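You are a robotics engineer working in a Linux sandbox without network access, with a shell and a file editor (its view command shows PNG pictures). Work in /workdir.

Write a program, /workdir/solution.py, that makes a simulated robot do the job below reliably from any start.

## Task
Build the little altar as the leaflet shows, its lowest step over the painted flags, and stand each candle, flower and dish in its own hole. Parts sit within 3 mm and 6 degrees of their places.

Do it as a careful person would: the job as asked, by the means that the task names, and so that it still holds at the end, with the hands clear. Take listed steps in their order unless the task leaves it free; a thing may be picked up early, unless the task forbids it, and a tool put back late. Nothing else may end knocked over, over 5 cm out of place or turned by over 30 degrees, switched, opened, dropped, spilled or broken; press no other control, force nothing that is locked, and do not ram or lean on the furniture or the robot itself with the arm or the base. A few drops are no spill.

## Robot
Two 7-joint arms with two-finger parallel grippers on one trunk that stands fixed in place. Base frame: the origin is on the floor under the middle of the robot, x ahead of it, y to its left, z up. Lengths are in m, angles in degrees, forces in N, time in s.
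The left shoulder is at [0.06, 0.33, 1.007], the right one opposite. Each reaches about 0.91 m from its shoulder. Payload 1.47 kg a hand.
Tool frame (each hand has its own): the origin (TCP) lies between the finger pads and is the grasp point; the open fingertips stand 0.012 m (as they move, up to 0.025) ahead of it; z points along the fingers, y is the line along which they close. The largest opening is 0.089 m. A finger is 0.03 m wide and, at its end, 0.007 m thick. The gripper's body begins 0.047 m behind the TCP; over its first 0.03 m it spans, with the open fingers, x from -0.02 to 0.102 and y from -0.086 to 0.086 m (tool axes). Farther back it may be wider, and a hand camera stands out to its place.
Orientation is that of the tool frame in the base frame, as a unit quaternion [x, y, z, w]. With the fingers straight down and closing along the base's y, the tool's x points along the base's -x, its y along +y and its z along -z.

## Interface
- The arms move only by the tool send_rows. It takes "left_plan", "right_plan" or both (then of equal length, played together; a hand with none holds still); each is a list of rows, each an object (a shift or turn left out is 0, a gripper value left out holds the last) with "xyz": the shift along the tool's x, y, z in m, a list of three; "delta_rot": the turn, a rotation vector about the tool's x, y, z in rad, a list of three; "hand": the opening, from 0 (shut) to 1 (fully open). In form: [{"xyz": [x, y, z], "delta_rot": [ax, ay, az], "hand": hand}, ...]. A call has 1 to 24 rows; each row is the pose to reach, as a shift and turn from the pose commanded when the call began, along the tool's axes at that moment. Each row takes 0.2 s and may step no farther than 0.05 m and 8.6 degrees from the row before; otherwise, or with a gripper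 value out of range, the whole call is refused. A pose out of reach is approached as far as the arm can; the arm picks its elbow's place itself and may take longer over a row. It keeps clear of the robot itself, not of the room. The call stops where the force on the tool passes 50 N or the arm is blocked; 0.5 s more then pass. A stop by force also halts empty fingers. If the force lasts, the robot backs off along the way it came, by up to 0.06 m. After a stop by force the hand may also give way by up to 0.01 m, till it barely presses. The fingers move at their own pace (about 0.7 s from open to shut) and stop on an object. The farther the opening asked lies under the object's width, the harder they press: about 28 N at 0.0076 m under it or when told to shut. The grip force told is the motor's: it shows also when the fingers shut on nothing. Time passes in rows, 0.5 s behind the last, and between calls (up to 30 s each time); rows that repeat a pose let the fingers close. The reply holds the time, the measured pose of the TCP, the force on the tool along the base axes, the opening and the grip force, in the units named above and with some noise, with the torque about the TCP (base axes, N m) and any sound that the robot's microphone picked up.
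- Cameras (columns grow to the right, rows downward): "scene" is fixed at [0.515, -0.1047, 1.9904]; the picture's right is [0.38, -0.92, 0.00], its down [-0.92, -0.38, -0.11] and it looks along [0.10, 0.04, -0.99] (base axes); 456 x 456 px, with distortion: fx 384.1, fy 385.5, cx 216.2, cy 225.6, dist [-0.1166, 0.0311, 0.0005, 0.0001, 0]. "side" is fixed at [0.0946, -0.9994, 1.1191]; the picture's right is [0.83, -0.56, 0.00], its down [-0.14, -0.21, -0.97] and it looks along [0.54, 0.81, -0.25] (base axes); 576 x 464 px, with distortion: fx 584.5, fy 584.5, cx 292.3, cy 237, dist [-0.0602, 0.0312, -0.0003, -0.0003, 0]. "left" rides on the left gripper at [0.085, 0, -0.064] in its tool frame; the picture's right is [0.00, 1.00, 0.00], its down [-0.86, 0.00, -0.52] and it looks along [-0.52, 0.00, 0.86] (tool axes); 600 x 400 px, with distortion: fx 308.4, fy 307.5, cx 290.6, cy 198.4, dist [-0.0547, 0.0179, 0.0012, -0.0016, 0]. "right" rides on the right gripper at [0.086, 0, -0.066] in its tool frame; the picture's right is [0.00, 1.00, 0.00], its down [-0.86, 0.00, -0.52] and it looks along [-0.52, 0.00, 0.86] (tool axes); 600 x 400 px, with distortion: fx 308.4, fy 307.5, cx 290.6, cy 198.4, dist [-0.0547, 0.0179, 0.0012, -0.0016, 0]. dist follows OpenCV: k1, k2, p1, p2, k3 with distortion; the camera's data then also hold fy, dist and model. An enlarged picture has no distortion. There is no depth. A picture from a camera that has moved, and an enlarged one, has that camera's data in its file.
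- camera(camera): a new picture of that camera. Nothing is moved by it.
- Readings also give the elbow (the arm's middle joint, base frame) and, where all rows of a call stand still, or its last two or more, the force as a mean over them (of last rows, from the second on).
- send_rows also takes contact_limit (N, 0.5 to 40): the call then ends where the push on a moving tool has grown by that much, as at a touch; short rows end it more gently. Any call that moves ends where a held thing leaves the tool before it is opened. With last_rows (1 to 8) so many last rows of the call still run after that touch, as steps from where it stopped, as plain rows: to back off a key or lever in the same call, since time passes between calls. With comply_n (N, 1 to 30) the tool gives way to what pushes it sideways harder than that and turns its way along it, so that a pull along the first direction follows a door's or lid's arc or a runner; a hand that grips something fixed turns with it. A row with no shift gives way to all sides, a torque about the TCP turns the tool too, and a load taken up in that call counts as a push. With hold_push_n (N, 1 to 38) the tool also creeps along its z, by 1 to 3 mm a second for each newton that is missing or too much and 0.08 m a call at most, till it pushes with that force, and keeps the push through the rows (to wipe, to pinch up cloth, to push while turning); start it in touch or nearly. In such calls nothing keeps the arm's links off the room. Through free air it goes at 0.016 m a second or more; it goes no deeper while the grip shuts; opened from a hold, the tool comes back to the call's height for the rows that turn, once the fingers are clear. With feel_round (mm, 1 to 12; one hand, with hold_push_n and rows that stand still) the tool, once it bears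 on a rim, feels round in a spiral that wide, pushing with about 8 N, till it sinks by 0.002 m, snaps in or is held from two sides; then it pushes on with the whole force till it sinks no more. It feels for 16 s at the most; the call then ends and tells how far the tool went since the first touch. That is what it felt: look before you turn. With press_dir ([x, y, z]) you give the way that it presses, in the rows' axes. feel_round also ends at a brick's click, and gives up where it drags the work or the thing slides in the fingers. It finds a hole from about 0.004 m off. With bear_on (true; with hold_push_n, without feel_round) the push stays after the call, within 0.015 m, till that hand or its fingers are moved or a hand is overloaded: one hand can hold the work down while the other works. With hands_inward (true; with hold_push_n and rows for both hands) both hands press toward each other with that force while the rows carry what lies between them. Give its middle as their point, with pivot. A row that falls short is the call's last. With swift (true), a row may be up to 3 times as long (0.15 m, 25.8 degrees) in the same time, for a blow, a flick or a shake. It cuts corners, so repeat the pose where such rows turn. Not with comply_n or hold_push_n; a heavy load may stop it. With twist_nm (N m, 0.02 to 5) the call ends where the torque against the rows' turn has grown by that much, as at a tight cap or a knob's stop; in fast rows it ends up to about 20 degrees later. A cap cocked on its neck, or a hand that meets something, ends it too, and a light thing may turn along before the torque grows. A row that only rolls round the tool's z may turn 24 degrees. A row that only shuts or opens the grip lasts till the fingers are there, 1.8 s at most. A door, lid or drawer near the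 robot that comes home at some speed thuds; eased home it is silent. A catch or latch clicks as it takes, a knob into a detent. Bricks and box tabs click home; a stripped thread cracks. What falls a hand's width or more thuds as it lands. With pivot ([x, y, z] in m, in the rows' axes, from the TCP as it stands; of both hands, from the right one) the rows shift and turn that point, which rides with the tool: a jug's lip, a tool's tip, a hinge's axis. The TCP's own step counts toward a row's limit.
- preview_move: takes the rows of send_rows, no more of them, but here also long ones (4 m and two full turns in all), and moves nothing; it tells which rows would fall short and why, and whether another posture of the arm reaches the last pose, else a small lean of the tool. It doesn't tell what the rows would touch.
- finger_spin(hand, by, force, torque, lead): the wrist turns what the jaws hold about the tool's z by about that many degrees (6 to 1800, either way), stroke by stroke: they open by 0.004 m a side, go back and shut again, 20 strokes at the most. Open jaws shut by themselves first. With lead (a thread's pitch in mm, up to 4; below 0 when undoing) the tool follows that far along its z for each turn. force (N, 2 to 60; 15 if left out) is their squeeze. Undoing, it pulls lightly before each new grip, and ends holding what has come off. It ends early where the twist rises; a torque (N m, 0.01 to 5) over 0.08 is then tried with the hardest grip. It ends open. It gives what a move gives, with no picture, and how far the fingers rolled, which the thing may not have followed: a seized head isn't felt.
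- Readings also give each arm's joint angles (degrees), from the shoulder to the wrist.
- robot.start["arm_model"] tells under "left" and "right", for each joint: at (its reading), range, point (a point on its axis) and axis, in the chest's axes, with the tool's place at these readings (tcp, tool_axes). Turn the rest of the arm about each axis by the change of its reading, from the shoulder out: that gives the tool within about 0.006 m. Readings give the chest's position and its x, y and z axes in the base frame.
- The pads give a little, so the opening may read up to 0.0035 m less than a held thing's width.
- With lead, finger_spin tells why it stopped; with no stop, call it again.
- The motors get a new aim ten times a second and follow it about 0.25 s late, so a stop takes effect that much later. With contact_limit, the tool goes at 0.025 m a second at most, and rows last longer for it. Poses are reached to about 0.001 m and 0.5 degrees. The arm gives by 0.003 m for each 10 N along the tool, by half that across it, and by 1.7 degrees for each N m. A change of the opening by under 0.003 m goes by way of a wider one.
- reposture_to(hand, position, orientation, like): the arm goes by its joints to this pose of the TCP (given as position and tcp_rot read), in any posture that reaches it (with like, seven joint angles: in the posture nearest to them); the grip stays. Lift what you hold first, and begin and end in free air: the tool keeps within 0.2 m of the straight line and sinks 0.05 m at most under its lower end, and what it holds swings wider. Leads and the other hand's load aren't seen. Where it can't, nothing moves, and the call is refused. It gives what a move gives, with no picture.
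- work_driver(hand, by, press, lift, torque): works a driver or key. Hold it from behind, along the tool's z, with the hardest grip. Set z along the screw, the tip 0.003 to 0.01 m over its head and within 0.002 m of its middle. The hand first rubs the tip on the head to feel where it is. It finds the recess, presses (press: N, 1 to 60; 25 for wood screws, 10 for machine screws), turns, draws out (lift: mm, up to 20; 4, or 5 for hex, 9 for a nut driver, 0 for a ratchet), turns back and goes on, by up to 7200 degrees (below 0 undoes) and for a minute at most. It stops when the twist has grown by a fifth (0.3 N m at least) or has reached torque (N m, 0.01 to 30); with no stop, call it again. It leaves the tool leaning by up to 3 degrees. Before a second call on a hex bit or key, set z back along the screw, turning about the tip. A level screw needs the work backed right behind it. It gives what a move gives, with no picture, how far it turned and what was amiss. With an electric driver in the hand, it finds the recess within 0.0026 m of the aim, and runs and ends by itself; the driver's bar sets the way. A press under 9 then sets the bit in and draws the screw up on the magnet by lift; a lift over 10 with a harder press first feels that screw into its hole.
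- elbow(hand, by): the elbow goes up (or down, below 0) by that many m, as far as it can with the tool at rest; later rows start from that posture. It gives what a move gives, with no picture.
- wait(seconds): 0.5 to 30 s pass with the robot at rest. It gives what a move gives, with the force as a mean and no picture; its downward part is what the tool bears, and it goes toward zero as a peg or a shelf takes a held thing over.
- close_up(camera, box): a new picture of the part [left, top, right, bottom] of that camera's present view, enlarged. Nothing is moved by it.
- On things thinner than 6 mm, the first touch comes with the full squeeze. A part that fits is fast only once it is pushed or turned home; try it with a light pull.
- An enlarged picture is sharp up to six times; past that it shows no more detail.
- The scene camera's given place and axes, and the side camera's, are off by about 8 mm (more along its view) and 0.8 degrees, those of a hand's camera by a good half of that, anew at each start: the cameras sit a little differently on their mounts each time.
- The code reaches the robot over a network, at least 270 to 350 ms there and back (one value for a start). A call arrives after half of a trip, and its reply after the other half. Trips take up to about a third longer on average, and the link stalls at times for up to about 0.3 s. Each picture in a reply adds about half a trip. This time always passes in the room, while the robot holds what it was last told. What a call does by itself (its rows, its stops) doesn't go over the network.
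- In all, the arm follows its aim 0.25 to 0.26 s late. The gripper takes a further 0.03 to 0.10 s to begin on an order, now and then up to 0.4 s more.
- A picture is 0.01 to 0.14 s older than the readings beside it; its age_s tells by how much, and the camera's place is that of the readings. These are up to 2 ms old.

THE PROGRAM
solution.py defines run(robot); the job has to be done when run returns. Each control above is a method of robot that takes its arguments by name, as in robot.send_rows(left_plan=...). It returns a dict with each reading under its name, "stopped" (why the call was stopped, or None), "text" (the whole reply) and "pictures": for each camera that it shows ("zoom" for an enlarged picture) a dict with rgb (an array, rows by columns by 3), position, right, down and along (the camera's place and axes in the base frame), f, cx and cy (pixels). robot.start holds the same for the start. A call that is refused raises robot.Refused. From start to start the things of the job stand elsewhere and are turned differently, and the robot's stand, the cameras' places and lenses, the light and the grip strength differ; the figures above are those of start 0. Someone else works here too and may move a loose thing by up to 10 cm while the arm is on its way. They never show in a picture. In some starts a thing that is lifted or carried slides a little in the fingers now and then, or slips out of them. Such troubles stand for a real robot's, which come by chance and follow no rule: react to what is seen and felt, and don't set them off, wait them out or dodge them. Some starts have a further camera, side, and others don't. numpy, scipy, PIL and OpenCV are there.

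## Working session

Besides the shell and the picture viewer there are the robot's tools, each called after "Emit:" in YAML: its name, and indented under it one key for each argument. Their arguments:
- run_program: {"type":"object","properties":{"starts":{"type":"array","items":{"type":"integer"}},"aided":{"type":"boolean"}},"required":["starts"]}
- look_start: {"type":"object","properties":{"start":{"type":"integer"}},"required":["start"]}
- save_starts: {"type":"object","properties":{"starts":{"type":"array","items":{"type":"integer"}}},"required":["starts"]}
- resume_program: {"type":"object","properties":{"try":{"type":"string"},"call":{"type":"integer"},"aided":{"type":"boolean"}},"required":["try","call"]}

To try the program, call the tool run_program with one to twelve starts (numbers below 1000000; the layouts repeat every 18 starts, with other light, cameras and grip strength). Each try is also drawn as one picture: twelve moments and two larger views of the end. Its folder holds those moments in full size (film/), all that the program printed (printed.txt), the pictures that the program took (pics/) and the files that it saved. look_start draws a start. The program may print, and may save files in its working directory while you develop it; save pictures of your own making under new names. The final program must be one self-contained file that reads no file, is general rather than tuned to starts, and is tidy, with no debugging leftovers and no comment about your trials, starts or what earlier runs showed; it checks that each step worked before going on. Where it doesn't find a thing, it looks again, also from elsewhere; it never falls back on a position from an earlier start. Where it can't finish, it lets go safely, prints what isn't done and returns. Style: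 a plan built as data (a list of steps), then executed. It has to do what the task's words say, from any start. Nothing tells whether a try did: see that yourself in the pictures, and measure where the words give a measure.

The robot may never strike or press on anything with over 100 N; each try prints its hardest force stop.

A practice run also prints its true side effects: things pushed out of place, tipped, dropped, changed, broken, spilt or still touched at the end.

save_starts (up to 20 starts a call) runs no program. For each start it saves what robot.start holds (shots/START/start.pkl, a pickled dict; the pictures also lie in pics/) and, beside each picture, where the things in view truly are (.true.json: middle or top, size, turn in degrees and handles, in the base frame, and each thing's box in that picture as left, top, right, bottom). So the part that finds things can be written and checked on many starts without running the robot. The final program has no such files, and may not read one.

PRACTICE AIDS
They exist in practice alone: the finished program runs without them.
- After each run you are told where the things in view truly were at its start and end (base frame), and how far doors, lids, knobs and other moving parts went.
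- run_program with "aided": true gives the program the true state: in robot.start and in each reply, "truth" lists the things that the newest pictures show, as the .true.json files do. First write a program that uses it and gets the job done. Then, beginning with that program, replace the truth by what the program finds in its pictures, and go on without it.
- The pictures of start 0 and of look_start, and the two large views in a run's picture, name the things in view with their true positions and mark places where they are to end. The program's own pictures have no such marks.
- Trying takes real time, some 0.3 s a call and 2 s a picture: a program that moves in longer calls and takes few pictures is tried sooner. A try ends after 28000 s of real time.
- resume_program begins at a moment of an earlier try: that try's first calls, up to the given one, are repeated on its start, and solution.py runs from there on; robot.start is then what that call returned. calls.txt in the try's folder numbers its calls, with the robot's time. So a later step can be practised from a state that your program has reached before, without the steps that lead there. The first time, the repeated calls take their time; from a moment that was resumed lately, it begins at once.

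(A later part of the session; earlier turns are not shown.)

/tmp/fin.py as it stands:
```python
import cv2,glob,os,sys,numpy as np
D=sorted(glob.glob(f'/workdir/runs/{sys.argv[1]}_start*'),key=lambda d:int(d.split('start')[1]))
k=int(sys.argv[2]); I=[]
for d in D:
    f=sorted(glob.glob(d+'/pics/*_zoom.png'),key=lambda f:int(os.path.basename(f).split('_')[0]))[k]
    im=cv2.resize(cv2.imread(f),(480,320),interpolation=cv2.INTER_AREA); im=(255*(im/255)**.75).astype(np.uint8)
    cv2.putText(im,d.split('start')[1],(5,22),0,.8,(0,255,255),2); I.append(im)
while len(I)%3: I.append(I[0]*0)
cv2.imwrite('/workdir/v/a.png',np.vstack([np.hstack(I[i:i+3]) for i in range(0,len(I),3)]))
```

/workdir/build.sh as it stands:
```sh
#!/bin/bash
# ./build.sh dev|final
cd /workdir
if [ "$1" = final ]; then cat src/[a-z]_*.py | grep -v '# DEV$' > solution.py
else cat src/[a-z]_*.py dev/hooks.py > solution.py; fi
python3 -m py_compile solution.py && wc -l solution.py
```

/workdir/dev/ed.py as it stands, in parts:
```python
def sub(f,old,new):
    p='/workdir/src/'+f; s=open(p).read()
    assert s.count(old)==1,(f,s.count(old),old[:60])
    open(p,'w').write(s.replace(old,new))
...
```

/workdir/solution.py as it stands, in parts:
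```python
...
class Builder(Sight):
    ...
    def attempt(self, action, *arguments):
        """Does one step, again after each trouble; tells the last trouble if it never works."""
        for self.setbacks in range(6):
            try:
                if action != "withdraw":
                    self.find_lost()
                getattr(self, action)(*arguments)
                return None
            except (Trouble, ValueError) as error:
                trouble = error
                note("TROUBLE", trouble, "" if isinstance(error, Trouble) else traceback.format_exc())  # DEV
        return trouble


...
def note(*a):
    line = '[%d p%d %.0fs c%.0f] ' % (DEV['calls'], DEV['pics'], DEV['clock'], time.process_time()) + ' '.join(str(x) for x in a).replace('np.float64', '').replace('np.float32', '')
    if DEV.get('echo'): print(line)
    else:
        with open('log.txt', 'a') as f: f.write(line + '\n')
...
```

```bash
cd /workdir; sed -n 22,50p /tmp/f5.txt | cut -c1-200
```

```text
[42 p13 65s c40] flags {-1: (0.99856184084372), 1: 0.08}
[42 p13 65s c40] == mount wood side at (0, -100, 22)
[42 p13 65s c40] take side right 2.9 <0.854 -0.328 0.822 yaw-0 lean20 sp11 q[ 0 50  0]> <0.804 -0.149 0.824 yaw12 lean20 sp38 q[-1 41  3]>
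[45 p14 69s c40] refit side 0.86 (0.3 0.0 0.1|0.0 -0.0 -0.0)
   fake: gripped side off 0.1
[48 p14 76s c40] grip 0.008020491357088988 [0, 0, 0] (0.0 0.0 -0.0|-0.0 -0.0 0.0)
   fake: SLIDE
[52 p14 87s c40] TROUBLE the right hand was stopped: touch 
[55 p14 95s c41] watch ('right', 'left') <0.755 0.003 0.907 yaw105 lean-32 sp23 q[ 32  57 110]>
[58 p16 95s c42]   trial 0.15 -283 (1.6 0.3 0.6|-0.0 0.3 -0.1)
[58 p16 95s c42]   trial 0.14 -322 (-17.3 -3.5 -37.5|-5.0 24.2 0.0)
[58 p16 95s c42]   trial 0.86 230 (22.3 4.6 -33.9|1.0 -4.9 0.0)
[58 p16 95s c42]   trial 0.23 -253 (26.8 5.5 -48.3|2.7 -13.5 0.0)
[58 p16 95s c42] gauge 0.86 (22.4 4.6 -34.0|1.0 -4.9 0.0) 0.98 (0.2 0.3 0.0|0.0 0.0 0.0)
[62 p18 98s c42]   trial 0.86 251 (-0.1 -0.0 0.2|-0.0 0.0 0.0)
[62 p18 98s c43]   trial 0.25 -249 (-12.8 -2.5 -1.6|-2.5 12.1 0.1)
[62 p18 98s c43]   trial 0.86 251 (-0.1 -0.0 0.2|-0.0 0.0 0.0)
[62 p18 98s c43]   trial 0.27 -228 (17.1 3.5 -5.8|2.3 -11.2 0.0)
[62 p18 98s c43] gauge 0.86 (0.3 0.0 0.2|-0.0 -0.0 0.0) 0.98 (0.5 -0.0 -0.0|0.0 0.0 -0.0)
[64 p18 104s c43] gap (-0.0 0.0 0.0|-0.0 -0.0 -0.0) [0, 0, 0] touch
   fake: seated side (0.1 0.1 0.0|0.0 0.0 -0.1)
[69 p20 108s c43] misfit 0.82 (-0.2 0.6 -0.1|0.4 0.1 0.1) wood side
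[69 p20 108s c43] == draw_base
[69 p20 108s c43] goal [ 0.64 -0.06  0.74] (-132.8 -7.1 0.1|0.0 -0.0 -11.6)
[69 p20 108s c44] park bowl [0.58 0.47 0.75] 0.0
[69 p20 108s c45] take bowl left 0.4 <0.603 0.010 0.773 yaw-74 lean-0 sp95 q[  0  50 -43]> <0.580 0.472 0.773 yaw-30 lean0 sp186 q[  0  39 -45]>
[73 p21 115s c45] refit bowl 0.63 (-0.1 -0.1 -0.2|-0.0 -0.0 -0.3)
   fake: gripped bowl off 0.0
[76 p21 121s c45] grip 0.04369625907481567 [0, 0, 0] (0.0 -0.0 0.0|-0.0 0.0 0.0)
```

```bash
cd /workdir; grep -H "TROUBLE\|STOP" runs/01[3456]_start*/log.txt | cut -c6-170; python3 -m pyflakes --version; python3 -m flake8 --version; python3 -m pycodestyle --version; ./build.sh final; awk 'length>120{print FILENAME": "FNR": "length}' solution.py; grep -n "note(\|keep(\|DEV\|recorded\|traceback" solution.py
```

```text
013_start101/log.txt:[66 p19 167s c83] TROUBLE the cream bowl isn't where it was 
013_start106/log.txt:[318 p79 777s c179] STOP stopped in row 7 (right hand): the held thing left the tool; the commanded pose is now the measured one
013_start106/log.txt:[318 p79 777s c179] TROUBLE the pink step slipped out of the fingers 
013_start106/log.txt:[332 p83 809s c218] TROUBLE the pink step can't be brought to a better place 
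013_start106/log.txt:[347 p87 874s c255] TROUBLE the pink step can't be brought to a better place 
013_start106/log.txt:[361 p91 936s c291] TROUBLE the pink step can't be brought to a better place 
013_start106/log.txt:[377 p95 1004s c322] TROUBLE the pink step can't be brought to a better place 
013_start106/log.txt:[391 p99 1066s c356] TROUBLE the pink step can't be brought to a better place 
013_start110/log.txt:[142 p30 336s c102] STOP stopped in row 7 (left hand): the held thing left the tool; the commanded pose is now the measured one
013_start110/log.txt:[142 p30 336s c102] TROUBLE the purple step slipped out of the fingers 
013_start110/log.txt:[382 p87 865s c149] TROUBLE the green arch won't go in 
013_start111/log.txt:[353 p81 813s c140] TROUBLE the green arch won't go in 
015_start201/log.txt:[190 p41 447s c80] TROUBLE the pink step slipped out of the fingers 
015_start202/log.txt:[189 p41 434s c78] TROUBLE the pink step slipped out of the fingers 
015_start202/log.txt:[248 p58 564s c86] TROUBLE the pink step isn't to be seen 
015_start202/log.txt:[303 p75 684s c91] TROUBLE the pink step isn't to be seen 
015_start202/log.txt:[357 p92 796s c98] TROUBLE the pink step isn't to be seen 
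015_start202/log.txt:[412 p109 914s c104] TROUBLE the pink step isn't to be seen 
015_start202/log.txt:[467 p126 1029s c109] TROUBLE the pink step isn't to be seen 
015_start203/log.txt:[186 p40 444s c79] TROUBLE the pink step slipped out of the fingers 
015_start204/log.txt:[190 p42 427s c69] TROUBLE the pink step slipped out of the fingers 
015_start205/log.txt:[160 p35 363s c80] TROUBLE the purple step slipped out of the fingers 
015_start206/log.txt:[149 p31 363s c71] TROUBLE the purple step slipped out of the fingers 
015_start206/log.txt:[207 p48 495s c80] TROUBLE the purple step isn't to be seen 
015_start206/log.txt:[261 p65 609s c87] TROUBLE the purple step isn't to be seen 
015_start206/log.txt:[315 p82 717s c94] TROUBLE the purple step isn't to be seen 
015_start206/log.txt:[368 p99 836s c101] TROUBLE the purple step isn't to be seen 
015_start206/log.txt:[422 p116 958s c110] TROUBLE the purple step isn't to be seen 
015_start207/log.txt:[123 p25 308s c71] STOP stopped in row 13 (right hand): the held thing left the tool; the commanded pose is now the measured one
015_start207/log.txt:[123 p25 308s c71] TROUBLE the wood side slipped out of the fingers 
015_start207/log.txt:[143 p30 382s c101] TROUBLE the right hand was stopped: stopped in row 3 (right hand): the force on the tool changed by as much as was asked; th
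015_start207/log.txt:[158 p34 415s c136] TROUBLE the wood side can't be brought to a better place 
015_start207/log.txt:[178 p39 520s c174] TROUBLE the right hand was stopped: stopped in row 3 (right hand): the force on the tool changed by as much as was asked; th
015_start207/log.txt:[234 p56 669s c356] TROUBLE the wood side isn't to be seen 
015_start207/log.txt:[246 p60 725s c385] TROUBLE the wood side can't be brought to a better place 
015_start208/log.txt:[168 p36 392s c76] TROUBLE the orange step slipped out of the fingers 
015_start208/log.txt:[225 p53 532s c120] TROUBLE the orange step isn't to be seen 
015_start208/log.txt:[280 p70 686s c159] TROUBLE the orange step isn't to be seen 
015_start208/log.txt:[334 p87 830s c196] TROUBLE the orange step isn't to be seen 
015_start208/log.txt:[388 p104 970s c225] TROUBLE the orange step isn't to be seen 
015_start208/log.txt:[493 p133 1240s c259] TROUBLE the orange step won't go in 
015_start209/log.txt:[170 p36 404s c79] TROUBLE the orange step slipped out of the fingers 
015_start209/log.txt:[195 p41 467s c85] STOP stopped in row 10 (left hand): the held thing left the tool; the commanded pose is now the measured one
015_start209/log.txt:[195 p41 467s c85] TROUBLE the orange step slipped out of the fingers 
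015_start209/log.txt:[211 p45 500s c139] TROUBLE the orange step can't be brought to a better place 
015_start209/log.txt:[226 p49 564s c184] TROUBLE the orange step can't be brought to a better place 
015_start209/log.txt:[240 p53 627s c228] TROUBLE the orange step can't be brought to a better place 
015_start209/log.txt:[255 p57 693s c266] TROUBLE the orange step can't be brought to a better place 
015_start210/log.txt:[167 p36 403s c66] TROUBLE the orange step slipped out of the fingers 
015_start210/log.txt:[194 p41 467s c70] TROUBLE the orange step slipped out of the fingers 
015_start211/log.txt:[122 p25 302s c71] STOP stopped in row 13 (right hand): the held thing left the tool; the commanded pose is now the measured one
015_start211/log.txt:[122 p25 302s c71] TROUBLE the wood side slipped out of the fingers 
015_start211/log.txt:[138 p29 338s c96] TROUBLE the wood side can't be brought to a better place 
015_start211/log.txt:[153 p33 396s c100] TROUBLE the wood side can't be brought to a better place 
015_start211/log.txt:[168 p37 434s c103] TROUBLE the wood side can't be brought to a better place 
015_start211/log.txt:[182 p41 470s c107] TROUBLE the wood side can't be brought to a better place 
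015_start211/log.txt:[196 p45 507s c111] TROUBLE the wood side can't be brought to a better place 
015_start212/log.txt:[169 p36 403s c75] TROUBLE the orange step slipped out of the fingers 
015_start212/log.txt:[186 p40 442s c98] TROUBLE the orange step can't be brought to a better place 
015_start212/log.txt:[201 p44 497s c117] TROUBLE the orange step can't be brought to a better place 
015_start212/log.txt:[215 p48 546s c134] TROUBLE the orange step can't be brought to a better place 
015_start212/log.txt:[229 p52 592s c151] TROUBLE the orange step can't be brought to a better place 
015_start212/log.txt:[243 p56 640s c165] TROUBLE the orange step can't be brought to a better place 
016_start126/log.txt:[154 p30 365s c56] STOP stopped in row 7 (left hand): the held thing left the tool; the commanded pose is now the measured one
016_start126/log.txt:[154 p30 365s c56] TROUBLE the purple step slipped out of the fingers 
016_start128/log.txt:[152 p30 365s c53] TROUBLE the purple step slipped out of the fingers 
016_start132/log.txt:[54 p14 140s c44] TROUBLE the right hand was stopped: stopped in row 4 (right hand): the force on the tool changed by as much as was asked; the 
016_start132/log.txt:[56 p14 142s c44] TROUBLE the right hand was stopped: stopped in row 3 (right hand): the force on the tool changed by as much as was asked; the 
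016_start132/log.txt:[58 p14 146s c44] TROUBLE the right hand was stopped: stopped in row 4 (right hand): the force on the tool changed by as much as was asked; the 
016_start132/log.txt:[60 p14 149s c44] TROUBLE the right hand was stopped: stopped in row 3 (right hand): the force on the tool changed by as much as was asked; the 
016_start132/log.txt:[62 p14 152s c44] TROUBLE the right hand was stopped: stopped in row 3 (right hand): the force on the tool changed by as much as was asked; the 
016_start132/log.txt:[64 p14 155s c44] TROUBLE the right hand was stopped: stopped in row 3 (right hand): the force on the tool changed by as much as was asked; the 
016_start132/log.txt:[67 p14 161s c44] TROUBLE the right hand was stopped: stopped in row 6 (right hand): the force on the tool changed by as much as was asked; the 
016_start132/log.txt:[69 p14 164s c44] TROUBLE the right hand was stopped: stopped in row 6 (right hand): the force on the tool changed by as much as was asked; the 
016_start132/log.txt:[72 p14 169s c44] TROUBLE the right hand was stopped: stopped in row 6 (right hand): the force on the tool changed by as much as was asked; the 
016_start132/log.txt:[75 p14 174s c44] TROUBLE the right hand was stopped: stopped in row 6 (right hand): the force on the tool changed by as much as was asked; the 
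016_start132/log.txt:[78 p14 179s c44] TROUBLE the right hand was stopped: stopped in row 6 (right hand): the force on the tool changed by as much as was asked; the 
016_start132/log.txt:[81 p14 184s c44] TROUBLE the right hand was stopped: stopped in row 5 (right hand): the force on the tool changed by as much as was asked; the 
016_start207/log.txt:[82 p20 203s c50] TROUBLE the cream bowl isn't where it was 
016_start207/log.txt:[174 p35 421s c60] TROUBLE the purple step slipped out of the fingers 
1904 solution.py
python3.13: No module named pyflakes
python3.13: No module named flake8
python3.13: No module named pycodestyle
```

```bash
cd /workdir; cat dev/ed.py; cat > /tmp/e.py <<'EOF'
exec(open('dev/ed.py').read())
sub('i_job', '''                trouble = error
                note("TROUBLE"''', '''                trouble = error
                print(f"Trouble in the step {action}: {trouble}")
                note("TROUBLE"''')
EOF
python3 /tmp/e.py; ./build.sh final
cat > /tmp/unused.py <<'EOF'
import ast,re,collections
s=open('/workdir/solution.py').read(); t=ast.parse(s)
names=collections.Counter(re.findall(r'[A-Za-z_]\w*',re.sub(r'#.*|""".*?"""','',s)))
defs=set()
for n in ast.walk(t):
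    if isinstance(n,(ast.FunctionDef,ast.ClassDef)): defs.add(n.name)
    if isinstance(n,ast.Name) and isinstance(n.ctx,ast.Store): defs.add(n.id)
    if isinstance(n,ast.Attribute) and isinstance(n.ctx,ast.Store): defs.add(n.attr)
    if isinstance(n,ast.alias): defs.add(n.asname or n.name)
print('once:',[d for d in defs if names[d]<2])
for f in ast.walk(t):
    if isinstance(f,ast.FunctionDef):
        st={n.id for n in ast.walk(f) if isinstance(n,ast.Name) and isinstance(n.ctx,ast.Store)}|{a.arg for a in f.args.args}
        ld={n.id for n in ast.walk(f) if isinstance(n,ast.Name) and isinstance(n.ctx,ast.Load)}
        u=st-ld-{'_','self'}
        if u: print(f.name,u)
EOF
python3 /tmp/unused.py
```

```text
def sub(f,old,new):
    p='/workdir/src/'+f; s=open(p).read()
    assert s.count(old)==1,(f,s.count(old),old[:60])
    open(p,'w').write(s.replace(old,new))
def cut(f,a,b,new):
    p='/workdir/src/'+f; s=open(p).read(); i=s.index(a); j=s.index(b,i+1) if b else len(s)
    open(p,'w').write(s[:i]+new+s[j:])
1904 solution.py
once: ['run']Traceback (most recent call last):
  File "/tmp/e.py", line 2, in <module>
    sub('i_job', '''                trouble = error
    ~~~^^^^^^^^^^^^^^^^^^^^^^^^^^^^^^^^^^^^^^^^^^^^
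                    note("TROUBLE"''', '''                trouble = error
                    ^^^^^^^^^^^^^^^^^^^^^^^^^^^^^^^^^^^^^^^^^^^^^^^^^^^^^
                    print(f"Trouble in the step {action}: {trouble}")
                    ^^^^^^^^^^^^^^^^^^^^^^^^^^^^^^^^^^^^^^^^^^^^^^^^^
                    note("TROUBLE"''')
                    ^^^^^^^^^^^^^^^^^^
  File "<string>", line 2, in sub
FileNotFoundError: [Errno 2] No such file or directory: '/workdir/src/i_job'
```

```bash
cd /workdir; sed -i "s/'i_job'/'i_job.py'/" /tmp/e.py; python3 /tmp/e.py; ./build.sh final; python3 /tmp/unused.py; tail -62 solution.py | head -20; cp solution.py /workdir/final_020.py; rm -rf src_020; cp -r src src_020
```

```text
1905 solution.py
once: ['run']
            self.put_back()
        elif self.held:
            hand = self.held.hand
            self.lower(shifted(self.arms.aims[hand], (self.table.height - self.held.part.cloud[:, 2].min()) * UP), 5)
            self.release(hand, self.held.part.pose)
        for hand in HANDS:
            self.go_home(hand)

    def attempt(self, action, *arguments):
        """Does one step, again after each trouble; tells the last trouble if it never works."""
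        for self.setbacks in range(6):
            try:
                if action != "withdraw":
                    self.find_lost()
                getattr(self, action)(*arguments)
                return None
            except (Trouble, ValueError) as error:
                trouble = error
                print(f"Trouble in the step {action}: {trouble}")
        return trouble
```

Emit:
run_program:
  starts: [134,135,136,137,138,139,140,141,142,143,144,145]

```text
start 134: the program ran to its end; ended at 1175 s after 534 calls; force stops 0; side effects: none; picture: runs/020_start134/film.png
truly, at the start (base frame, m): altar base middle [0.742, -0.051, 0.751], turned -92.0 degrees; stepped side middle [0.845, -0.272, 0.8], turned -90.0 degrees; stepped side middle [0.845, -0.328, 0.8], turned -90.0 degrees; altar step middle [0.719, 0.174, 0.756], turned 2.0 degrees; altar step middle [0.758, 0.364, 0.756], turned -1.0 degrees; altar step middle [0.686, 0.281, 0.756], turned 1.0 degrees; wooden cross middle [0.695, -0.32, 0.799], turned -90.0 degrees; arch post middle [0.645, -0.27, 0.791], turned -90.0 degrees; potted marigold middle [0.695, -0.27, 0.772], turned -90.0 degrees; altar candle middle [0.645, -0.32, 0.773], turned -90.0 degrees; altar candle middle [0.595, -0.32, 0.773], turned -90.0 degrees; gourd bowl middle [0.576, 0.095, 0.753], turned -76.0 degrees; arch post middle [0.645, -0.37, 0.791], turned -90.0 degrees; potted marigold middle [0.695, -0.37, 0.772], turned -90.0 degrees; altar candle middle [0.595, -0.27, 0.773], turned -90.0 degrees; altar candle middle [0.595, -0.37, 0.773], turned -90.0 degrees
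truly, at the end (base frame, m): altar base middle [0.628, -0.049, 0.751], turned -91.0 degrees; stepped side middle [0.631, 0.051, 0.802], turned -91.0 degrees; stepped side middle [0.627, -0.149, 0.802], turned -91.0 degrees; altar step middle [0.569, -0.049, 0.796], turned -91.0 degrees; altar step middle [0.629, -0.049, 0.826], turned -91.0 degrees; altar step middle [0.689, -0.05, 0.856], turned -91.0 degrees; wooden cross middle [0.689, -0.05, 0.903], turned -91.0 degrees; arch post middle [0.691, 0.068, 0.895], turned -90.0 degrees; potted marigold middle [0.688, -0.11, 0.877], turned -74.0 degrees; altar candle middle [0.628, -0.121, 0.847], turned 7.0 degrees; altar candle middle [0.63, -0.025, 0.847], turned 0.0 degrees; gourd bowl middle [0.57, 0.019, 0.807], turned -106.0 degrees; arch post middle [0.687, -0.168, 0.895], turned -73.0 degrees; potted marigold middle [0.69, 0.01, 0.877], turned -31.0 degrees; altar candle middle [0.63, 0.023, 0.847], turned -4.0 degrees; altar candle middle [0.629, -0.073, 0.847], turned 5.0 degrees
The altar is built.

start 135: the program ran to its end; ended at 1251 s after 555 calls; force stops 0; side effects: none; picture: runs/020_start135/film.png
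truly, at the start (base frame, m): altar base middle [0.79, -0.072, 0.751], turned -94.0 degrees; stepped side middle [0.845, -0.272, 0.8], turned -90.0 degrees; stepped side middle [0.845, -0.328, 0.8], turned -90.0 degrees; altar step middle [0.685, 0.164, 0.754], turned -2.0 degrees; altar step middle [0.737, 0.369, 0.756], turned 1.0 degrees; altar step middle [0.702, 0.254, 0.756], turned -4.0 degrees; wooden cross middle [0.695, -0.32, 0.799], turned -90.0 degrees; arch post middle [0.645, -0.27, 0.791], turned -90.0 degrees; potted marigold middle [0.695, -0.27, 0.772], turned -90.0 degrees; altar candle middle [0.645, -0.32, 0.773], turned -90.0 degrees; altar candle middle [0.595, -0.32, 0.773], turned -90.0 degrees; gourd bowl middle [0.601, 0.089, 0.753], turned -76.0 degrees; arch post middle [0.645, -0.37, 0.791], turned -90.0 degrees; potted marigold middle [0.695, -0.37, 0.772], turned -90.0 degrees; altar candle middle [0.595, -0.27, 0.773], turned -90.0 degrees; altar candle middle [0.595, -0.37, 0.773], turned -90.0 degrees
truly, at the end (base frame, m): altar base middle [0.628, -0.06, 0.751], turned -91.0 degrees; stepped side middle [0.63, 0.04, 0.802], turned -91.0 degrees; stepped side middle [0.626, -0.16, 0.802], turned -91.0 degrees; altar step middle [0.569, -0.059, 0.796], turned -91.0 degrees; altar step middle [0.628, -0.061, 0.826], turned -91.0 degrees; altar step middle [0.688, -0.062, 0.856], turned -91.0 degrees; wooden cross middle [0.688, -0.062, 0.903], turned -91.0 degrees; arch post middle [0.691, 0.056, 0.895], turned -91.0 degrees; potted marigold middle [0.689, -0.002, 0.877], turned -58.0 degrees; altar candle middle [0.627, -0.133, 0.847], turned 8.0 degrees; altar candle middle [0.628, -0.036, 0.847], turned 12.0 degrees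; gourd bowl middle [0.571, 0.008, 0.807], turned -97.0 degrees; arch post middle [0.685, -0.18, 0.895], turned -78.0 degrees; potted marigold middle [0.687, -0.122, 0.877], turned -64.0 degrees; altar candle middle [0.63, 0.011, 0.847], turned 5.0 degrees; altar candle middle [0.628, -0.084, 0.847], turned 11.0 degrees
The altar is built.

start 136: the program ran to its end; ended at 1267 s after 540 calls; force stops 0; side effects: none; picture: runs/020_start136/film.png
truly, at the start (base frame, m): altar base middle [0.785, -0.04, 0.751], turned -75.0 degrees; stepped side middle [0.845, -0.272, 0.8], turned -90.0 degrees; stepped side middle [0.845, -0.328, 0.8], turned -90.0 degrees; altar step middle [0.74, 0.173, 0.756], turned 0.0 degrees; altar step middle [0.745, 0.373, 0.756], turned 0.0 degrees; altar step middle [0.705, 0.267, 0.756], turned -2.0 degrees; wooden cross middle [0.695, -0.32, 0.799], turned -90.0 degrees; arch post middle [0.645, -0.27, 0.791], turned -90.0 degrees; potted marigold middle [0.695, -0.27, 0.772], turned -90.0 degrees; altar candle middle [0.645, -0.32, 0.773], turned -90.0 degrees; altar candle middle [0.595, -0.32, 0.773], turned -90.0 degrees; gourd bowl middle [0.568, 0.025, 0.753], turned -85.0 degrees; arch post middle [0.645, -0.37, 0.791], turned -90.0 degrees; potted marigold middle [0.695, -0.37, 0.772], turned -90.0 degrees; altar candle middle [0.595, -0.27, 0.773], turned -90.0 degrees; altar candle middle [0.595, -0.37, 0.773], turned -90.0 degrees
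truly, at the end (base frame, m): altar base middle [0.625, -0.059, 0.751], turned -91.0 degrees; stepped side middle [0.624, -0.159, 0.802], turned -91.0 degrees; stepped side middle [0.626, 0.041, 0.802], turned -90.0 degrees; altar step middle [0.564, -0.059, 0.796], turned -91.0 degrees; altar step middle [0.624, -0.059, 0.826], turned -90.0 degrees; altar step middle [0.685, -0.059, 0.856], turned -91.0 degrees; wooden cross middle [0.684, -0.059, 0.903], turned -91.0 degrees; arch post middle [0.686, 0.058, 0.895], turned -78.0 degrees; potted marigold middle [0.684, -0.12, 0.877], turned -75.0 degrees; altar candle middle [0.624, -0.131, 0.847], turned -1.0 degrees; altar candle middle [0.624, -0.034, 0.847], turned 3.0 degrees; gourd bowl middle [0.565, 0.009, 0.807], turned -100.0 degrees; arch post middle [0.683, -0.178, 0.895], turned -73.0 degrees; potted marigold middle [0.685, 0.001, 0.877], turned -31.0 degrees; altar candle middle [0.625, 0.014, 0.847], turned -11.0 degrees; altar candle middle [0.624, -0.082, 0.847], turned 13.0 degrees
The altar is built.

start 137: the program ran to its end; ended at 1255 s after 555 calls; force stops 0; side effects: none; picture: runs/020_start137/film.png
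truly, at the start (base frame, m): altar base middle [0.742, -0.088, 0.751], turned -91.0 degrees; stepped side middle [0.845, -0.272, 0.8], turned -90.0 degrees; stepped side middle [0.845, -0.328, 0.8], turned -90.0 degrees; altar step middle [0.735, 0.17, 0.756], turned -1.0 degrees; altar step middle [0.761, 0.374, 0.756], turned 3.0 degrees; altar step middle [0.687, 0.249, 0.756], turned 0.0 degrees; wooden cross middle [0.695, -0.32, 0.799], turned -90.0 degrees; arch post middle [0.645, -0.27, 0.791], turned -90.0 degrees; potted marigold middle [0.695, -0.27, 0.772], turned -90.0 degrees; altar candle middle [0.645, -0.32, 0.773], turned -90.0 degrees; altar candle middle [0.595, -0.32, 0.773], turned -90.0 degrees; gourd bowl middle [0.571, 0.011, 0.753], turned -106.0 degrees; arch post middle [0.645, -0.37, 0.791], turned -90.0 degrees; potted marigold middle [0.695, -0.37, 0.772], turned -90.0 degrees; altar candle middle [0.595, -0.27, 0.773], turned -90.0 degrees; altar candle middle [0.595, -0.37, 0.773], turned -90.0 degrees
truly, at the end (base frame, m): altar base middle [0.628, -0.06, 0.751], turned -91.0 degrees; stepped side middle [0.63, 0.04, 0.802], turned -91.0 degrees; stepped side middle [0.626, -0.16, 0.802], turned -91.0 degrees; altar step middle [0.568, -0.059, 0.796], turned -91.0 degrees; altar step middle [0.628, -0.06, 0.826], turned -91.0 degrees; altar step middle [0.688, -0.061, 0.856], turned -91.0 degrees; wooden cross middle [0.688, -0.061, 0.903], turned -91.0 degrees; arch post middle [0.691, 0.057, 0.895], turned -86.0 degrees; potted marigold middle [0.689, -0.001, 0.877], turned -59.0 degrees; altar candle middle [0.627, -0.132, 0.847], turned 8.0 degrees; altar candle middle [0.628, -0.036, 0.847], turned 12.0 degrees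; gourd bowl middle [0.569, 0.009, 0.807], turned -129.0 degrees; arch post middle [0.686, -0.179, 0.895], turned -71.0 degrees; potted marigold middle [0.687, -0.121, 0.877], turned -60.0 degrees; altar candle middle [0.629, 0.013, 0.847], turned -6.0 degrees; altar candle middle [0.628, -0.083, 0.847], turned 11.0 degrees
Trouble in the step mount: the pink step slipped out of the fingers
The altar is built.

start 138: the program ran to its end; ended at 1198 s after 535 calls; force stops 0; side effects: none; picture: runs/020_start138/film.png
truly, at the start (base frame, m): altar base middle [0.79, -0.064, 0.751], turned -95.0 degrees; stepped side middle [0.845, -0.272, 0.8], turned -90.0 degrees; stepped side middle [0.845, -0.328, 0.8], turned -90.0 degrees; altar step middle [0.741, 0.164, 0.756], turned 2.0 degrees; altar step middle [0.666, 0.378, 0.756], turned -6.0 degrees; altar step middle [0.698, 0.281, 0.756], turned 3.0 degrees; wooden cross middle [0.695, -0.32, 0.799], turned -90.0 degrees; arch post middle [0.645, -0.27, 0.791], turned -90.0 degrees; potted marigold middle [0.695, -0.27, 0.772], turned -90.0 degrees; altar candle middle [0.645, -0.32, 0.773], turned -90.0 degrees; altar candle middle [0.595, -0.32, 0.773], turned -90.0 degrees; gourd bowl middle [0.608, 0.044, 0.753], turned -84.0 degrees; arch post middle [0.645, -0.37, 0.791], turned -90.0 degrees; potted marigold middle [0.695, -0.37, 0.772], turned -90.0 degrees; altar candle middle [0.595, -0.27, 0.773], turned -90.0 degrees; altar candle middle [0.595, -0.37, 0.773], turned -90.0 degrees
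truly, at the end (base frame, m): altar base middle [0.627, -0.059, 0.751], turned -91.0 degrees; stepped side middle [0.629, 0.041, 0.802], turned -91.0 degrees; stepped side middle [0.626, -0.159, 0.802], turned -91.0 degrees; altar step middle [0.568, -0.059, 0.796], turned -91.0 degrees; altar step middle [0.628, -0.059, 0.826], turned -91.0 degrees; altar step middle [0.688, -0.06, 0.856], turned -91.0 degrees; wooden cross middle [0.688, -0.06, 0.903], turned -91.0 degrees; arch post middle [0.69, 0.057, 0.895], turned -80.0 degrees; potted marigold middle [0.689, 0.0, 0.877], turned -49.0 degrees; altar candle middle [0.628, -0.131, 0.847], turned 9.0 degrees; altar candle middle [0.629, -0.035, 0.847], turned 9.0 degrees; gourd bowl middle [0.569, 0.009, 0.807], turned -92.0 degrees; arch post middle [0.687, -0.178, 0.895], turned -75.0 degrees; potted marigold middle [0.687, -0.12, 0.877], turned -66.0 degrees; altar candle middle [0.629, 0.013, 0.847], turned 2.0 degrees; altar candle middle [0.628, -0.083, 0.847], turned 14.0 degrees
The altar is built.

start 139: the program ran to its end; ended at 1206 s after 531 calls; force stops 0; side effects: none; picture: runs/020_start139/film.png
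truly, at the start (base frame, m): altar base middle [0.759, -0.037, 0.751], turned -90.0 degrees; stepped side middle [0.845, -0.272, 0.8], turned -90.0 degrees; stepped side middle [0.845, -0.328, 0.8], turned -90.0 degrees; altar step middle [0.702, 0.164, 0.756], turned 4.0 degrees; altar step middle [0.737, 0.391, 0.754], turned 5.0 degrees; altar step middle [0.701, 0.266, 0.756], turned 0.0 degrees; wooden cross middle [0.695, -0.32, 0.799], turned -90.0 degrees; arch post middle [0.645, -0.27, 0.791], turned -90.0 degrees; potted marigold middle [0.695, -0.27, 0.772], turned -90.0 degrees; altar candle middle [0.645, -0.32, 0.773], turned -90.0 degrees; altar candle middle [0.595, -0.32, 0.773], turned -90.0 degrees; gourd bowl middle [0.61, 0.059, 0.753], turned -83.0 degrees; arch post middle [0.645, -0.37, 0.791], turned -90.0 degrees; potted marigold middle [0.695, -0.37, 0.772], turned -90.0 degrees; altar candle middle [0.595, -0.27, 0.773], turned -90.0 degrees; altar candle middle [0.595, -0.37, 0.773], turned -90.0 degrees
truly, at the end (base frame, m): altar base middle [0.627, -0.061, 0.751], turned -90.0 degrees; stepped side middle [0.628, 0.039, 0.802], turned -90.0 degrees; stepped side middle [0.627, -0.161, 0.802], turned -90.0 degrees; altar step middle [0.568, -0.06, 0.796], turned -90.0 degrees; altar step middle [0.627, -0.06, 0.826], turned -90.0 degrees; altar step middle [0.687, -0.061, 0.856], turned -90.0 degrees; wooden cross middle [0.687, -0.062, 0.903], turned -91.0 degrees; arch post middle [0.688, 0.056, 0.895], turned -78.0 degrees; potted marigold middle [0.687, -0.002, 0.877], turned -62.0 degrees; altar candle middle [0.627, -0.133, 0.847], turned 13.0 degrees; altar candle middle [0.627, -0.036, 0.847], turned 11.0 degrees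; gourd bowl middle [0.568, 0.008, 0.807], turned -119.0 degrees; arch post middle [0.687, -0.179, 0.895], turned -76.0 degrees; potted marigold middle [0.687, -0.121, 0.877], turned -61.0 degrees; altar candle middle [0.628, 0.012, 0.847], turned -3.0 degrees; altar candle middle [0.628, -0.085, 0.847], turned 14.0 degrees
The altar is built.

start 140: the program ran to its end; ended at 1200 s after 547 calls; force stops 0; side effects: none; picture: runs/020_start140/film.png
truly, at the start (base frame, m): altar base middle [0.772, -0.058, 0.751], turned -77.0 degrees; stepped side middle [0.845, -0.272, 0.8], turned -90.0 degrees; stepped side middle [0.845, -0.328, 0.8], turned -90.0 degrees; altar step middle [0.719, 0.17, 0.756], turned 1.0 degrees; altar step middle [0.736, 0.343, 0.756], turned 0.0 degrees; altar step middle [0.72, 0.263, 0.756], turned 2.0 degrees; wooden cross middle [0.695, -0.32, 0.799], turned -90.0 degrees; arch post middle [0.645, -0.27, 0.791], turned -90.0 degrees; potted marigold middle [0.695, -0.27, 0.772], turned -90.0 degrees; altar candle middle [0.645, -0.32, 0.773], turned -90.0 degrees; altar candle middle [0.595, -0.32, 0.773], turned -90.0 degrees; gourd bowl middle [0.588, -0.004, 0.753], turned -91.0 degrees; arch post middle [0.645, -0.37, 0.791], turned -90.0 degrees; potted marigold middle [0.695, -0.37, 0.772], turned -90.0 degrees; altar candle middle [0.595, -0.27, 0.773], turned -90.0 degrees; altar candle middle [0.595, -0.37, 0.773], turned -90.0 degrees
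truly, at the end (base frame, m): altar base middle [0.624, -0.061, 0.751], turned -90.0 degrees; stepped side middle [0.626, 0.039, 0.802], turned -90.0 degrees; stepped side middle [0.624, -0.161, 0.802], turned -90.0 degrees; altar step middle [0.565, -0.06, 0.796], turned -90.0 degrees; altar step middle [0.624, -0.06, 0.826], turned -90.0 degrees; altar step middle [0.685, -0.061, 0.856], turned -90.0 degrees; wooden cross middle [0.684, -0.061, 0.903], turned -90.0 degrees; arch post middle [0.685, 0.057, 0.895], turned -76.0 degrees; potted marigold middle [0.684, -0.121, 0.877], turned -75.0 degrees; altar candle middle [0.624, -0.132, 0.847], turned 8.0 degrees; altar candle middle [0.624, -0.037, 0.847], turned 10.0 degrees; gourd bowl middle [0.564, -0.127, 0.807], turned -124.0 degrees; arch post middle [0.684, -0.179, 0.895], turned -77.0 degrees; potted marigold middle [0.684, -0.001, 0.877], turned -30.0 degrees; altar candle middle [0.625, 0.012, 0.847], turned -3.0 degrees; altar candle middle [0.624, -0.084, 0.847], turned 15.0 degrees
The altar is built.

start 141: the program ran to its end; ended at 1210 s after 528 calls; force stops 0; side effects: none; picture: runs/020_start141/film.png
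truly, at the start (base frame, m): altar base middle [0.789, -0.062, 0.751], turned -70.0 degrees; stepped side middle [0.845, -0.272, 0.8], turned -90.0 degrees; stepped side middle [0.845, -0.328, 0.8], turned -90.0 degrees; altar step middle [0.741, 0.161, 0.756], turned 1.0 degrees; altar step middle [0.74, 0.393, 0.754], turned -1.0 degrees; altar step middle [0.758, 0.268, 0.756], turned 0.0 degrees; wooden cross middle [0.695, -0.32, 0.799], turned -90.0 degrees; arch post middle [0.645, -0.27, 0.791], turned -90.0 degrees; potted marigold middle [0.695, -0.27, 0.772], turned -90.0 degrees; altar candle middle [0.645, -0.32, 0.773], turned -90.0 degrees; altar candle middle [0.595, -0.32, 0.773], turned -90.0 degrees; gourd bowl middle [0.585, 0.071, 0.753], turned -76.0 degrees; arch post middle [0.645, -0.37, 0.791], turned -90.0 degrees; potted marigold middle [0.695, -0.37, 0.772], turned -90.0 degrees; altar candle middle [0.595, -0.27, 0.773], turned -90.0 degrees; altar candle middle [0.595, -0.37, 0.773], turned -90.0 degrees
truly, at the end (base frame, m): altar base middle [0.631, -0.061, 0.751], turned -91.0 degrees; stepped side middle [0.629, -0.161, 0.802], turned -91.0 degrees; stepped side middle [0.632, 0.039, 0.802], turned -91.0 degrees; altar step middle [0.571, -0.061, 0.796], turned -91.0 degrees; altar step middle [0.63, -0.061, 0.826], turned -91.0 degrees; altar step middle [0.691, -0.062, 0.856], turned -91.0 degrees; wooden cross middle [0.69, -0.062, 0.903], turned -90.0 degrees; arch post middle [0.692, 0.055, 0.895], turned -82.0 degrees; potted marigold middle [0.691, -0.002, 0.877], turned -61.0 degrees; altar candle middle [0.629, -0.133, 0.847], turned 11.0 degrees; altar candle middle [0.631, -0.037, 0.847], turned -1.0 degrees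; gourd bowl middle [0.57, -0.129, 0.807], turned -105.0 degrees; arch post middle [0.689, -0.18, 0.895], turned -73.0 degrees; potted marigold middle [0.69, -0.122, 0.877], turned -59.0 degrees; altar candle middle [0.632, 0.011, 0.847], turned -6.0 degrees; altar candle middle [0.63, -0.085, 0.847], turned 15.0 degrees
The altar is built.

start 142: the program ran to its end; ended at 1160 s after 536 calls; force stops 0; side effects: none; picture: runs/020_start142/film.png
truly, at the start (base frame, m): altar base middle [0.807, -0.025, 0.751], turned -93.0 degrees; stepped side middle [0.845, -0.272, 0.8], turned -90.0 degrees; stepped side middle [0.845, -0.328, 0.8], turned -90.0 degrees; altar step middle [0.722, 0.175, 0.756], turned 0.0 degrees; altar step middle [0.773, 0.373, 0.756], turned -1.0 degrees; altar step middle [0.737, 0.285, 0.756], turned -2.0 degrees; wooden cross middle [0.695, -0.32, 0.799], turned -90.0 degrees; arch post middle [0.645, -0.27, 0.791], turned -90.0 degrees; potted marigold middle [0.695, -0.27, 0.772], turned -90.0 degrees; altar candle middle [0.645, -0.32, 0.773], turned -90.0 degrees; altar candle middle [0.595, -0.32, 0.773], turned -90.0 degrees; gourd bowl middle [0.598, 0.091, 0.753], turned -119.0 degrees; arch post middle [0.645, -0.37, 0.791], turned -90.0 degrees; potted marigold middle [0.695, -0.37, 0.772], turned -90.0 degrees; altar candle middle [0.595, -0.27, 0.773], turned -90.0 degrees; altar candle middle [0.595, -0.37, 0.773], turned -90.0 degrees
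truly, at the end (base frame, m): altar base middle [0.628, -0.06, 0.751], turned -91.0 degrees; stepped side middle [0.626, -0.16, 0.802], turned -91.0 degrees; stepped side middle [0.63, 0.04, 0.802], turned -91.0 degrees; altar step middle [0.568, -0.059, 0.796], turned -91.0 degrees; altar step middle [0.628, -0.06, 0.826], turned -91.0 degrees; altar step middle [0.688, -0.061, 0.856], turned -91.0 degrees; wooden cross middle [0.688, -0.061, 0.903], turned -91.0 degrees; arch post middle [0.69, 0.057, 0.895], turned -90.0 degrees; potted marigold middle [0.689, -0.001, 0.877], turned -61.0 degrees; altar candle middle [0.627, -0.132, 0.847], turned 6.0 degrees; altar candle middle [0.629, -0.036, 0.847], turned 1.0 degrees; gourd bowl middle [0.569, 0.01, 0.807], turned -150.0 degrees; arch post middle [0.686, -0.179, 0.895], turned -66.0 degrees; potted marigold middle [0.687, -0.121, 0.877], turned -63.0 degrees; altar candle middle [0.629, 0.013, 0.847], turned -6.0 degrees; altar candle middle [0.628, -0.083, 0.847], turned 14.0 degrees
The altar is built.

start 143: the program ran to its end; ended at 1221 s after 539 calls; force stops 0; side effects: none; picture: runs/020_start143/film.png
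truly, at the start (base frame, m): altar base middle [0.791, -0.053, 0.751], turned -115.0 degrees; stepped side middle [0.845, -0.272, 0.8], turned -90.0 degrees; stepped side middle [0.845, -0.328, 0.8], turned -90.0 degrees; altar step middle [0.701, 0.171, 0.756], turned 2.0 degrees; altar step middle [0.722, 0.371, 0.756], turned -1.0 degrees; altar step middle [0.701, 0.258, 0.756], turned 1.0 degrees; wooden cross middle [0.695, -0.32, 0.799], turned -90.0 degrees; arch post middle [0.645, -0.27, 0.791], turned -90.0 degrees; potted marigold middle [0.695, -0.27, 0.772], turned -90.0 degrees; altar candle middle [0.645, -0.32, 0.773], turned -90.0 degrees; altar candle middle [0.595, -0.32, 0.773], turned -90.0 degrees; gourd bowl middle [0.59, 0.083, 0.753], turned -86.0 degrees; arch post middle [0.645, -0.37, 0.791], turned -90.0 degrees; potted marigold middle [0.695, -0.37, 0.772], turned -90.0 degrees; altar candle middle [0.595, -0.27, 0.773], turned -90.0 degrees; altar candle middle [0.595, -0.37, 0.773], turned -90.0 degrees
truly, at the end (base frame, m): altar base middle [0.629, -0.07, 0.751], turned -91.0 degrees; stepped side middle [0.627, -0.17, 0.802], turned -91.0 degrees; stepped side middle [0.631, 0.03, 0.802], turned -91.0 degrees; altar step middle [0.569, -0.069, 0.796], turned -91.0 degrees; altar step middle [0.629, -0.069, 0.826], turned -91.0 degrees; altar step middle [0.689, -0.071, 0.856], turned -91.0 degrees; wooden cross middle [0.688, -0.07, 0.903], turned -91.0 degrees; arch post middle [0.69, 0.048, 0.895], turned -68.0 degrees; potted marigold middle [0.69, -0.011, 0.877], turned -150.0 degrees; altar candle middle [0.627, -0.142, 0.847], turned -10.0 degrees; altar candle middle [0.63, -0.045, 0.847], turned -1.0 degrees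; gourd bowl middle [0.57, -0.001, 0.807], turned -119.0 degrees; arch post middle [0.687, -0.189, 0.895], turned -75.0 degrees; potted marigold middle [0.687, -0.13, 0.877], turned -62.0 degrees; altar candle middle [0.631, 0.003, 0.847], turned -14.0 degrees; altar candle middle [0.629, -0.093, 0.847], turned 11.0 degrees
The altar is built.

start 144: the program ran to its end; ended at 1279 s after 562 calls; force stops 0; side effects: none; picture: runs/020_start144/film.png
truly, at the start (base frame, m): altar base middle [0.764, -0.029, 0.751], turned -91.0 degrees; stepped side middle [0.845, -0.272, 0.8], turned -90.0 degrees; stepped side middle [0.845, -0.328, 0.8], turned -90.0 degrees; altar step middle [0.723, 0.167, 0.756], turned 0.0 degrees; altar step middle [0.741, 0.369, 0.756], turned 5.0 degrees; altar step middle [0.776, 0.261, 0.756], turned 2.0 degrees; wooden cross middle [0.695, -0.32, 0.799], turned -90.0 degrees; arch post middle [0.645, -0.27, 0.791], turned -90.0 degrees; potted marigold middle [0.695, -0.27, 0.772], turned -90.0 degrees; altar candle middle [0.645, -0.32, 0.773], turned -90.0 degrees; altar candle middle [0.595, -0.32, 0.773], turned -90.0 degrees; gourd bowl middle [0.592, 0.076, 0.753], turned -71.0 degrees; arch post middle [0.645, -0.37, 0.791], turned -90.0 degrees; potted marigold middle [0.695, -0.37, 0.772], turned -90.0 degrees; altar candle middle [0.595, -0.27, 0.773], turned -90.0 degrees; altar candle middle [0.595, -0.37, 0.773], turned -90.0 degrees
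truly, at the end (base frame, m): altar base middle [0.631, -0.059, 0.751], turned -91.0 degrees; stepped side middle [0.633, 0.041, 0.802], turned -91.0 degrees; stepped side middle [0.629, -0.159, 0.802], turned -91.0 degrees; altar step middle [0.571, -0.059, 0.796], turned -91.0 degrees; altar step middle [0.632, -0.059, 0.826], turned -91.0 degrees; altar step middle [0.691, -0.06, 0.856], turned -91.0 degrees; wooden cross middle [0.691, -0.06, 0.903], turned -91.0 degrees; arch post middle [0.694, 0.058, 0.895], turned -79.0 degrees; potted marigold middle [0.69, -0.12, 0.877], turned -77.0 degrees; altar candle middle [0.63, -0.131, 0.847], turned 8.0 degrees; altar candle middle [0.632, -0.035, 0.847], turned 11.0 degrees; gourd bowl middle [0.571, -0.126, 0.807], turned -83.0 degrees; arch post middle [0.689, -0.178, 0.895], turned -77.0 degrees; potted marigold middle [0.693, 0.0, 0.877], turned -31.0 degrees; altar candle middle [0.633, 0.013, 0.847], turned -4.0 degrees; altar candle middle [0.631, -0.083, 0.847], turned 14.0 degrees
Trouble in the step mount: the orange step slipped out of the fingers
The altar is built.

start 145: the program ran to its end; ended at 1274 s after 556 calls; force stops 0; side effects: none; picture: runs/020_start145/film.png
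truly, at the start (base frame, m): altar base middle [0.795, -0.028, 0.751], turned -90.0 degrees; stepped side middle [0.845, -0.272, 0.8], turned -90.0 degrees; stepped side middle [0.845, -0.328, 0.8], turned -90.0 degrees; altar step middle [0.74, 0.163, 0.756], turned 1.0 degrees; altar step middle [0.74, 0.347, 0.756], turned 0.0 degrees; altar step middle [0.72, 0.257, 0.756], turned 5.0 degrees; wooden cross middle [0.695, -0.32, 0.799], turned -90.0 degrees; arch post middle [0.645, -0.27, 0.791], turned -90.0 degrees; potted marigold middle [0.695, -0.27, 0.772], turned -90.0 degrees; altar candle middle [0.645, -0.32, 0.773], turned -90.0 degrees; altar candle middle [0.595, -0.32, 0.773], turned -90.0 degrees; gourd bowl middle [0.597, 0.074, 0.753], turned -109.0 degrees; arch post middle [0.645, -0.37, 0.791], turned -90.0 degrees; potted marigold middle [0.695, -0.37, 0.772], turned -90.0 degrees; altar candle middle [0.595, -0.27, 0.773], turned -90.0 degrees; altar candle middle [0.595, -0.37, 0.773], turned -90.0 degrees
truly, at the end (base frame, m): altar base middle [0.626, -0.07, 0.751], turned -91.0 degrees; stepped side middle [0.625, -0.17, 0.802], turned -91.0 degrees; stepped side middle [0.628, 0.03, 0.802], turned -91.0 degrees; altar step middle [0.567, -0.069, 0.796], turned -91.0 degrees; altar step middle [0.627, -0.07, 0.826], turned -91.0 degrees; altar step middle [0.687, -0.071, 0.856], turned -91.0 degrees; wooden cross middle [0.687, -0.07, 0.903], turned -91.0 degrees; arch post middle [0.688, 0.047, 0.895], turned -65.0 degrees; potted marigold middle [0.686, -0.131, 0.877], turned -105.0 degrees; altar candle middle [0.628, 0.002, 0.847], turned -21.0 degrees; altar candle middle [0.627, -0.046, 0.847], turned 13.0 degrees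; gourd bowl middle [0.568, -0.001, 0.807], turned -140.0 degrees; arch post middle [0.685, -0.188, 0.895], turned -78.0 degrees; potted marigold middle [0.688, -0.011, 0.877], turned -16.0 degrees; altar candle middle [0.625, -0.142, 0.847], turned 9.0 degrees; altar candle middle [0.627, -0.094, 0.847], turned 13.0 degrees
Trouble in the step mount: the purple step slipped out of the fingers
The altar is built.
```

```bash
cd /workdir; ls runs/020_start134 runs/020_start134/film; ls runs/020_start134/pics | tail -8; python3 /tmp/fin.py 020 -1
```

```text
runs/020_start134:
calls.txt
film
film.png
pics
printed.txt
solution.py

runs/020_start134/film:
00_0s.png
01_45s.png
02_70s.png
03_143s.png
04_204s.png
05_288s.png
06_362s.png
07_501s.png
08_695s.png
09_911s.png
10_1014s.png
11_1175s.png
571_zoom.json
571_zoom.png
577_zoom.json
577_zoom.png
581_zoom.json
581_zoom.png
585_zoom.json
585_zoom.png
```

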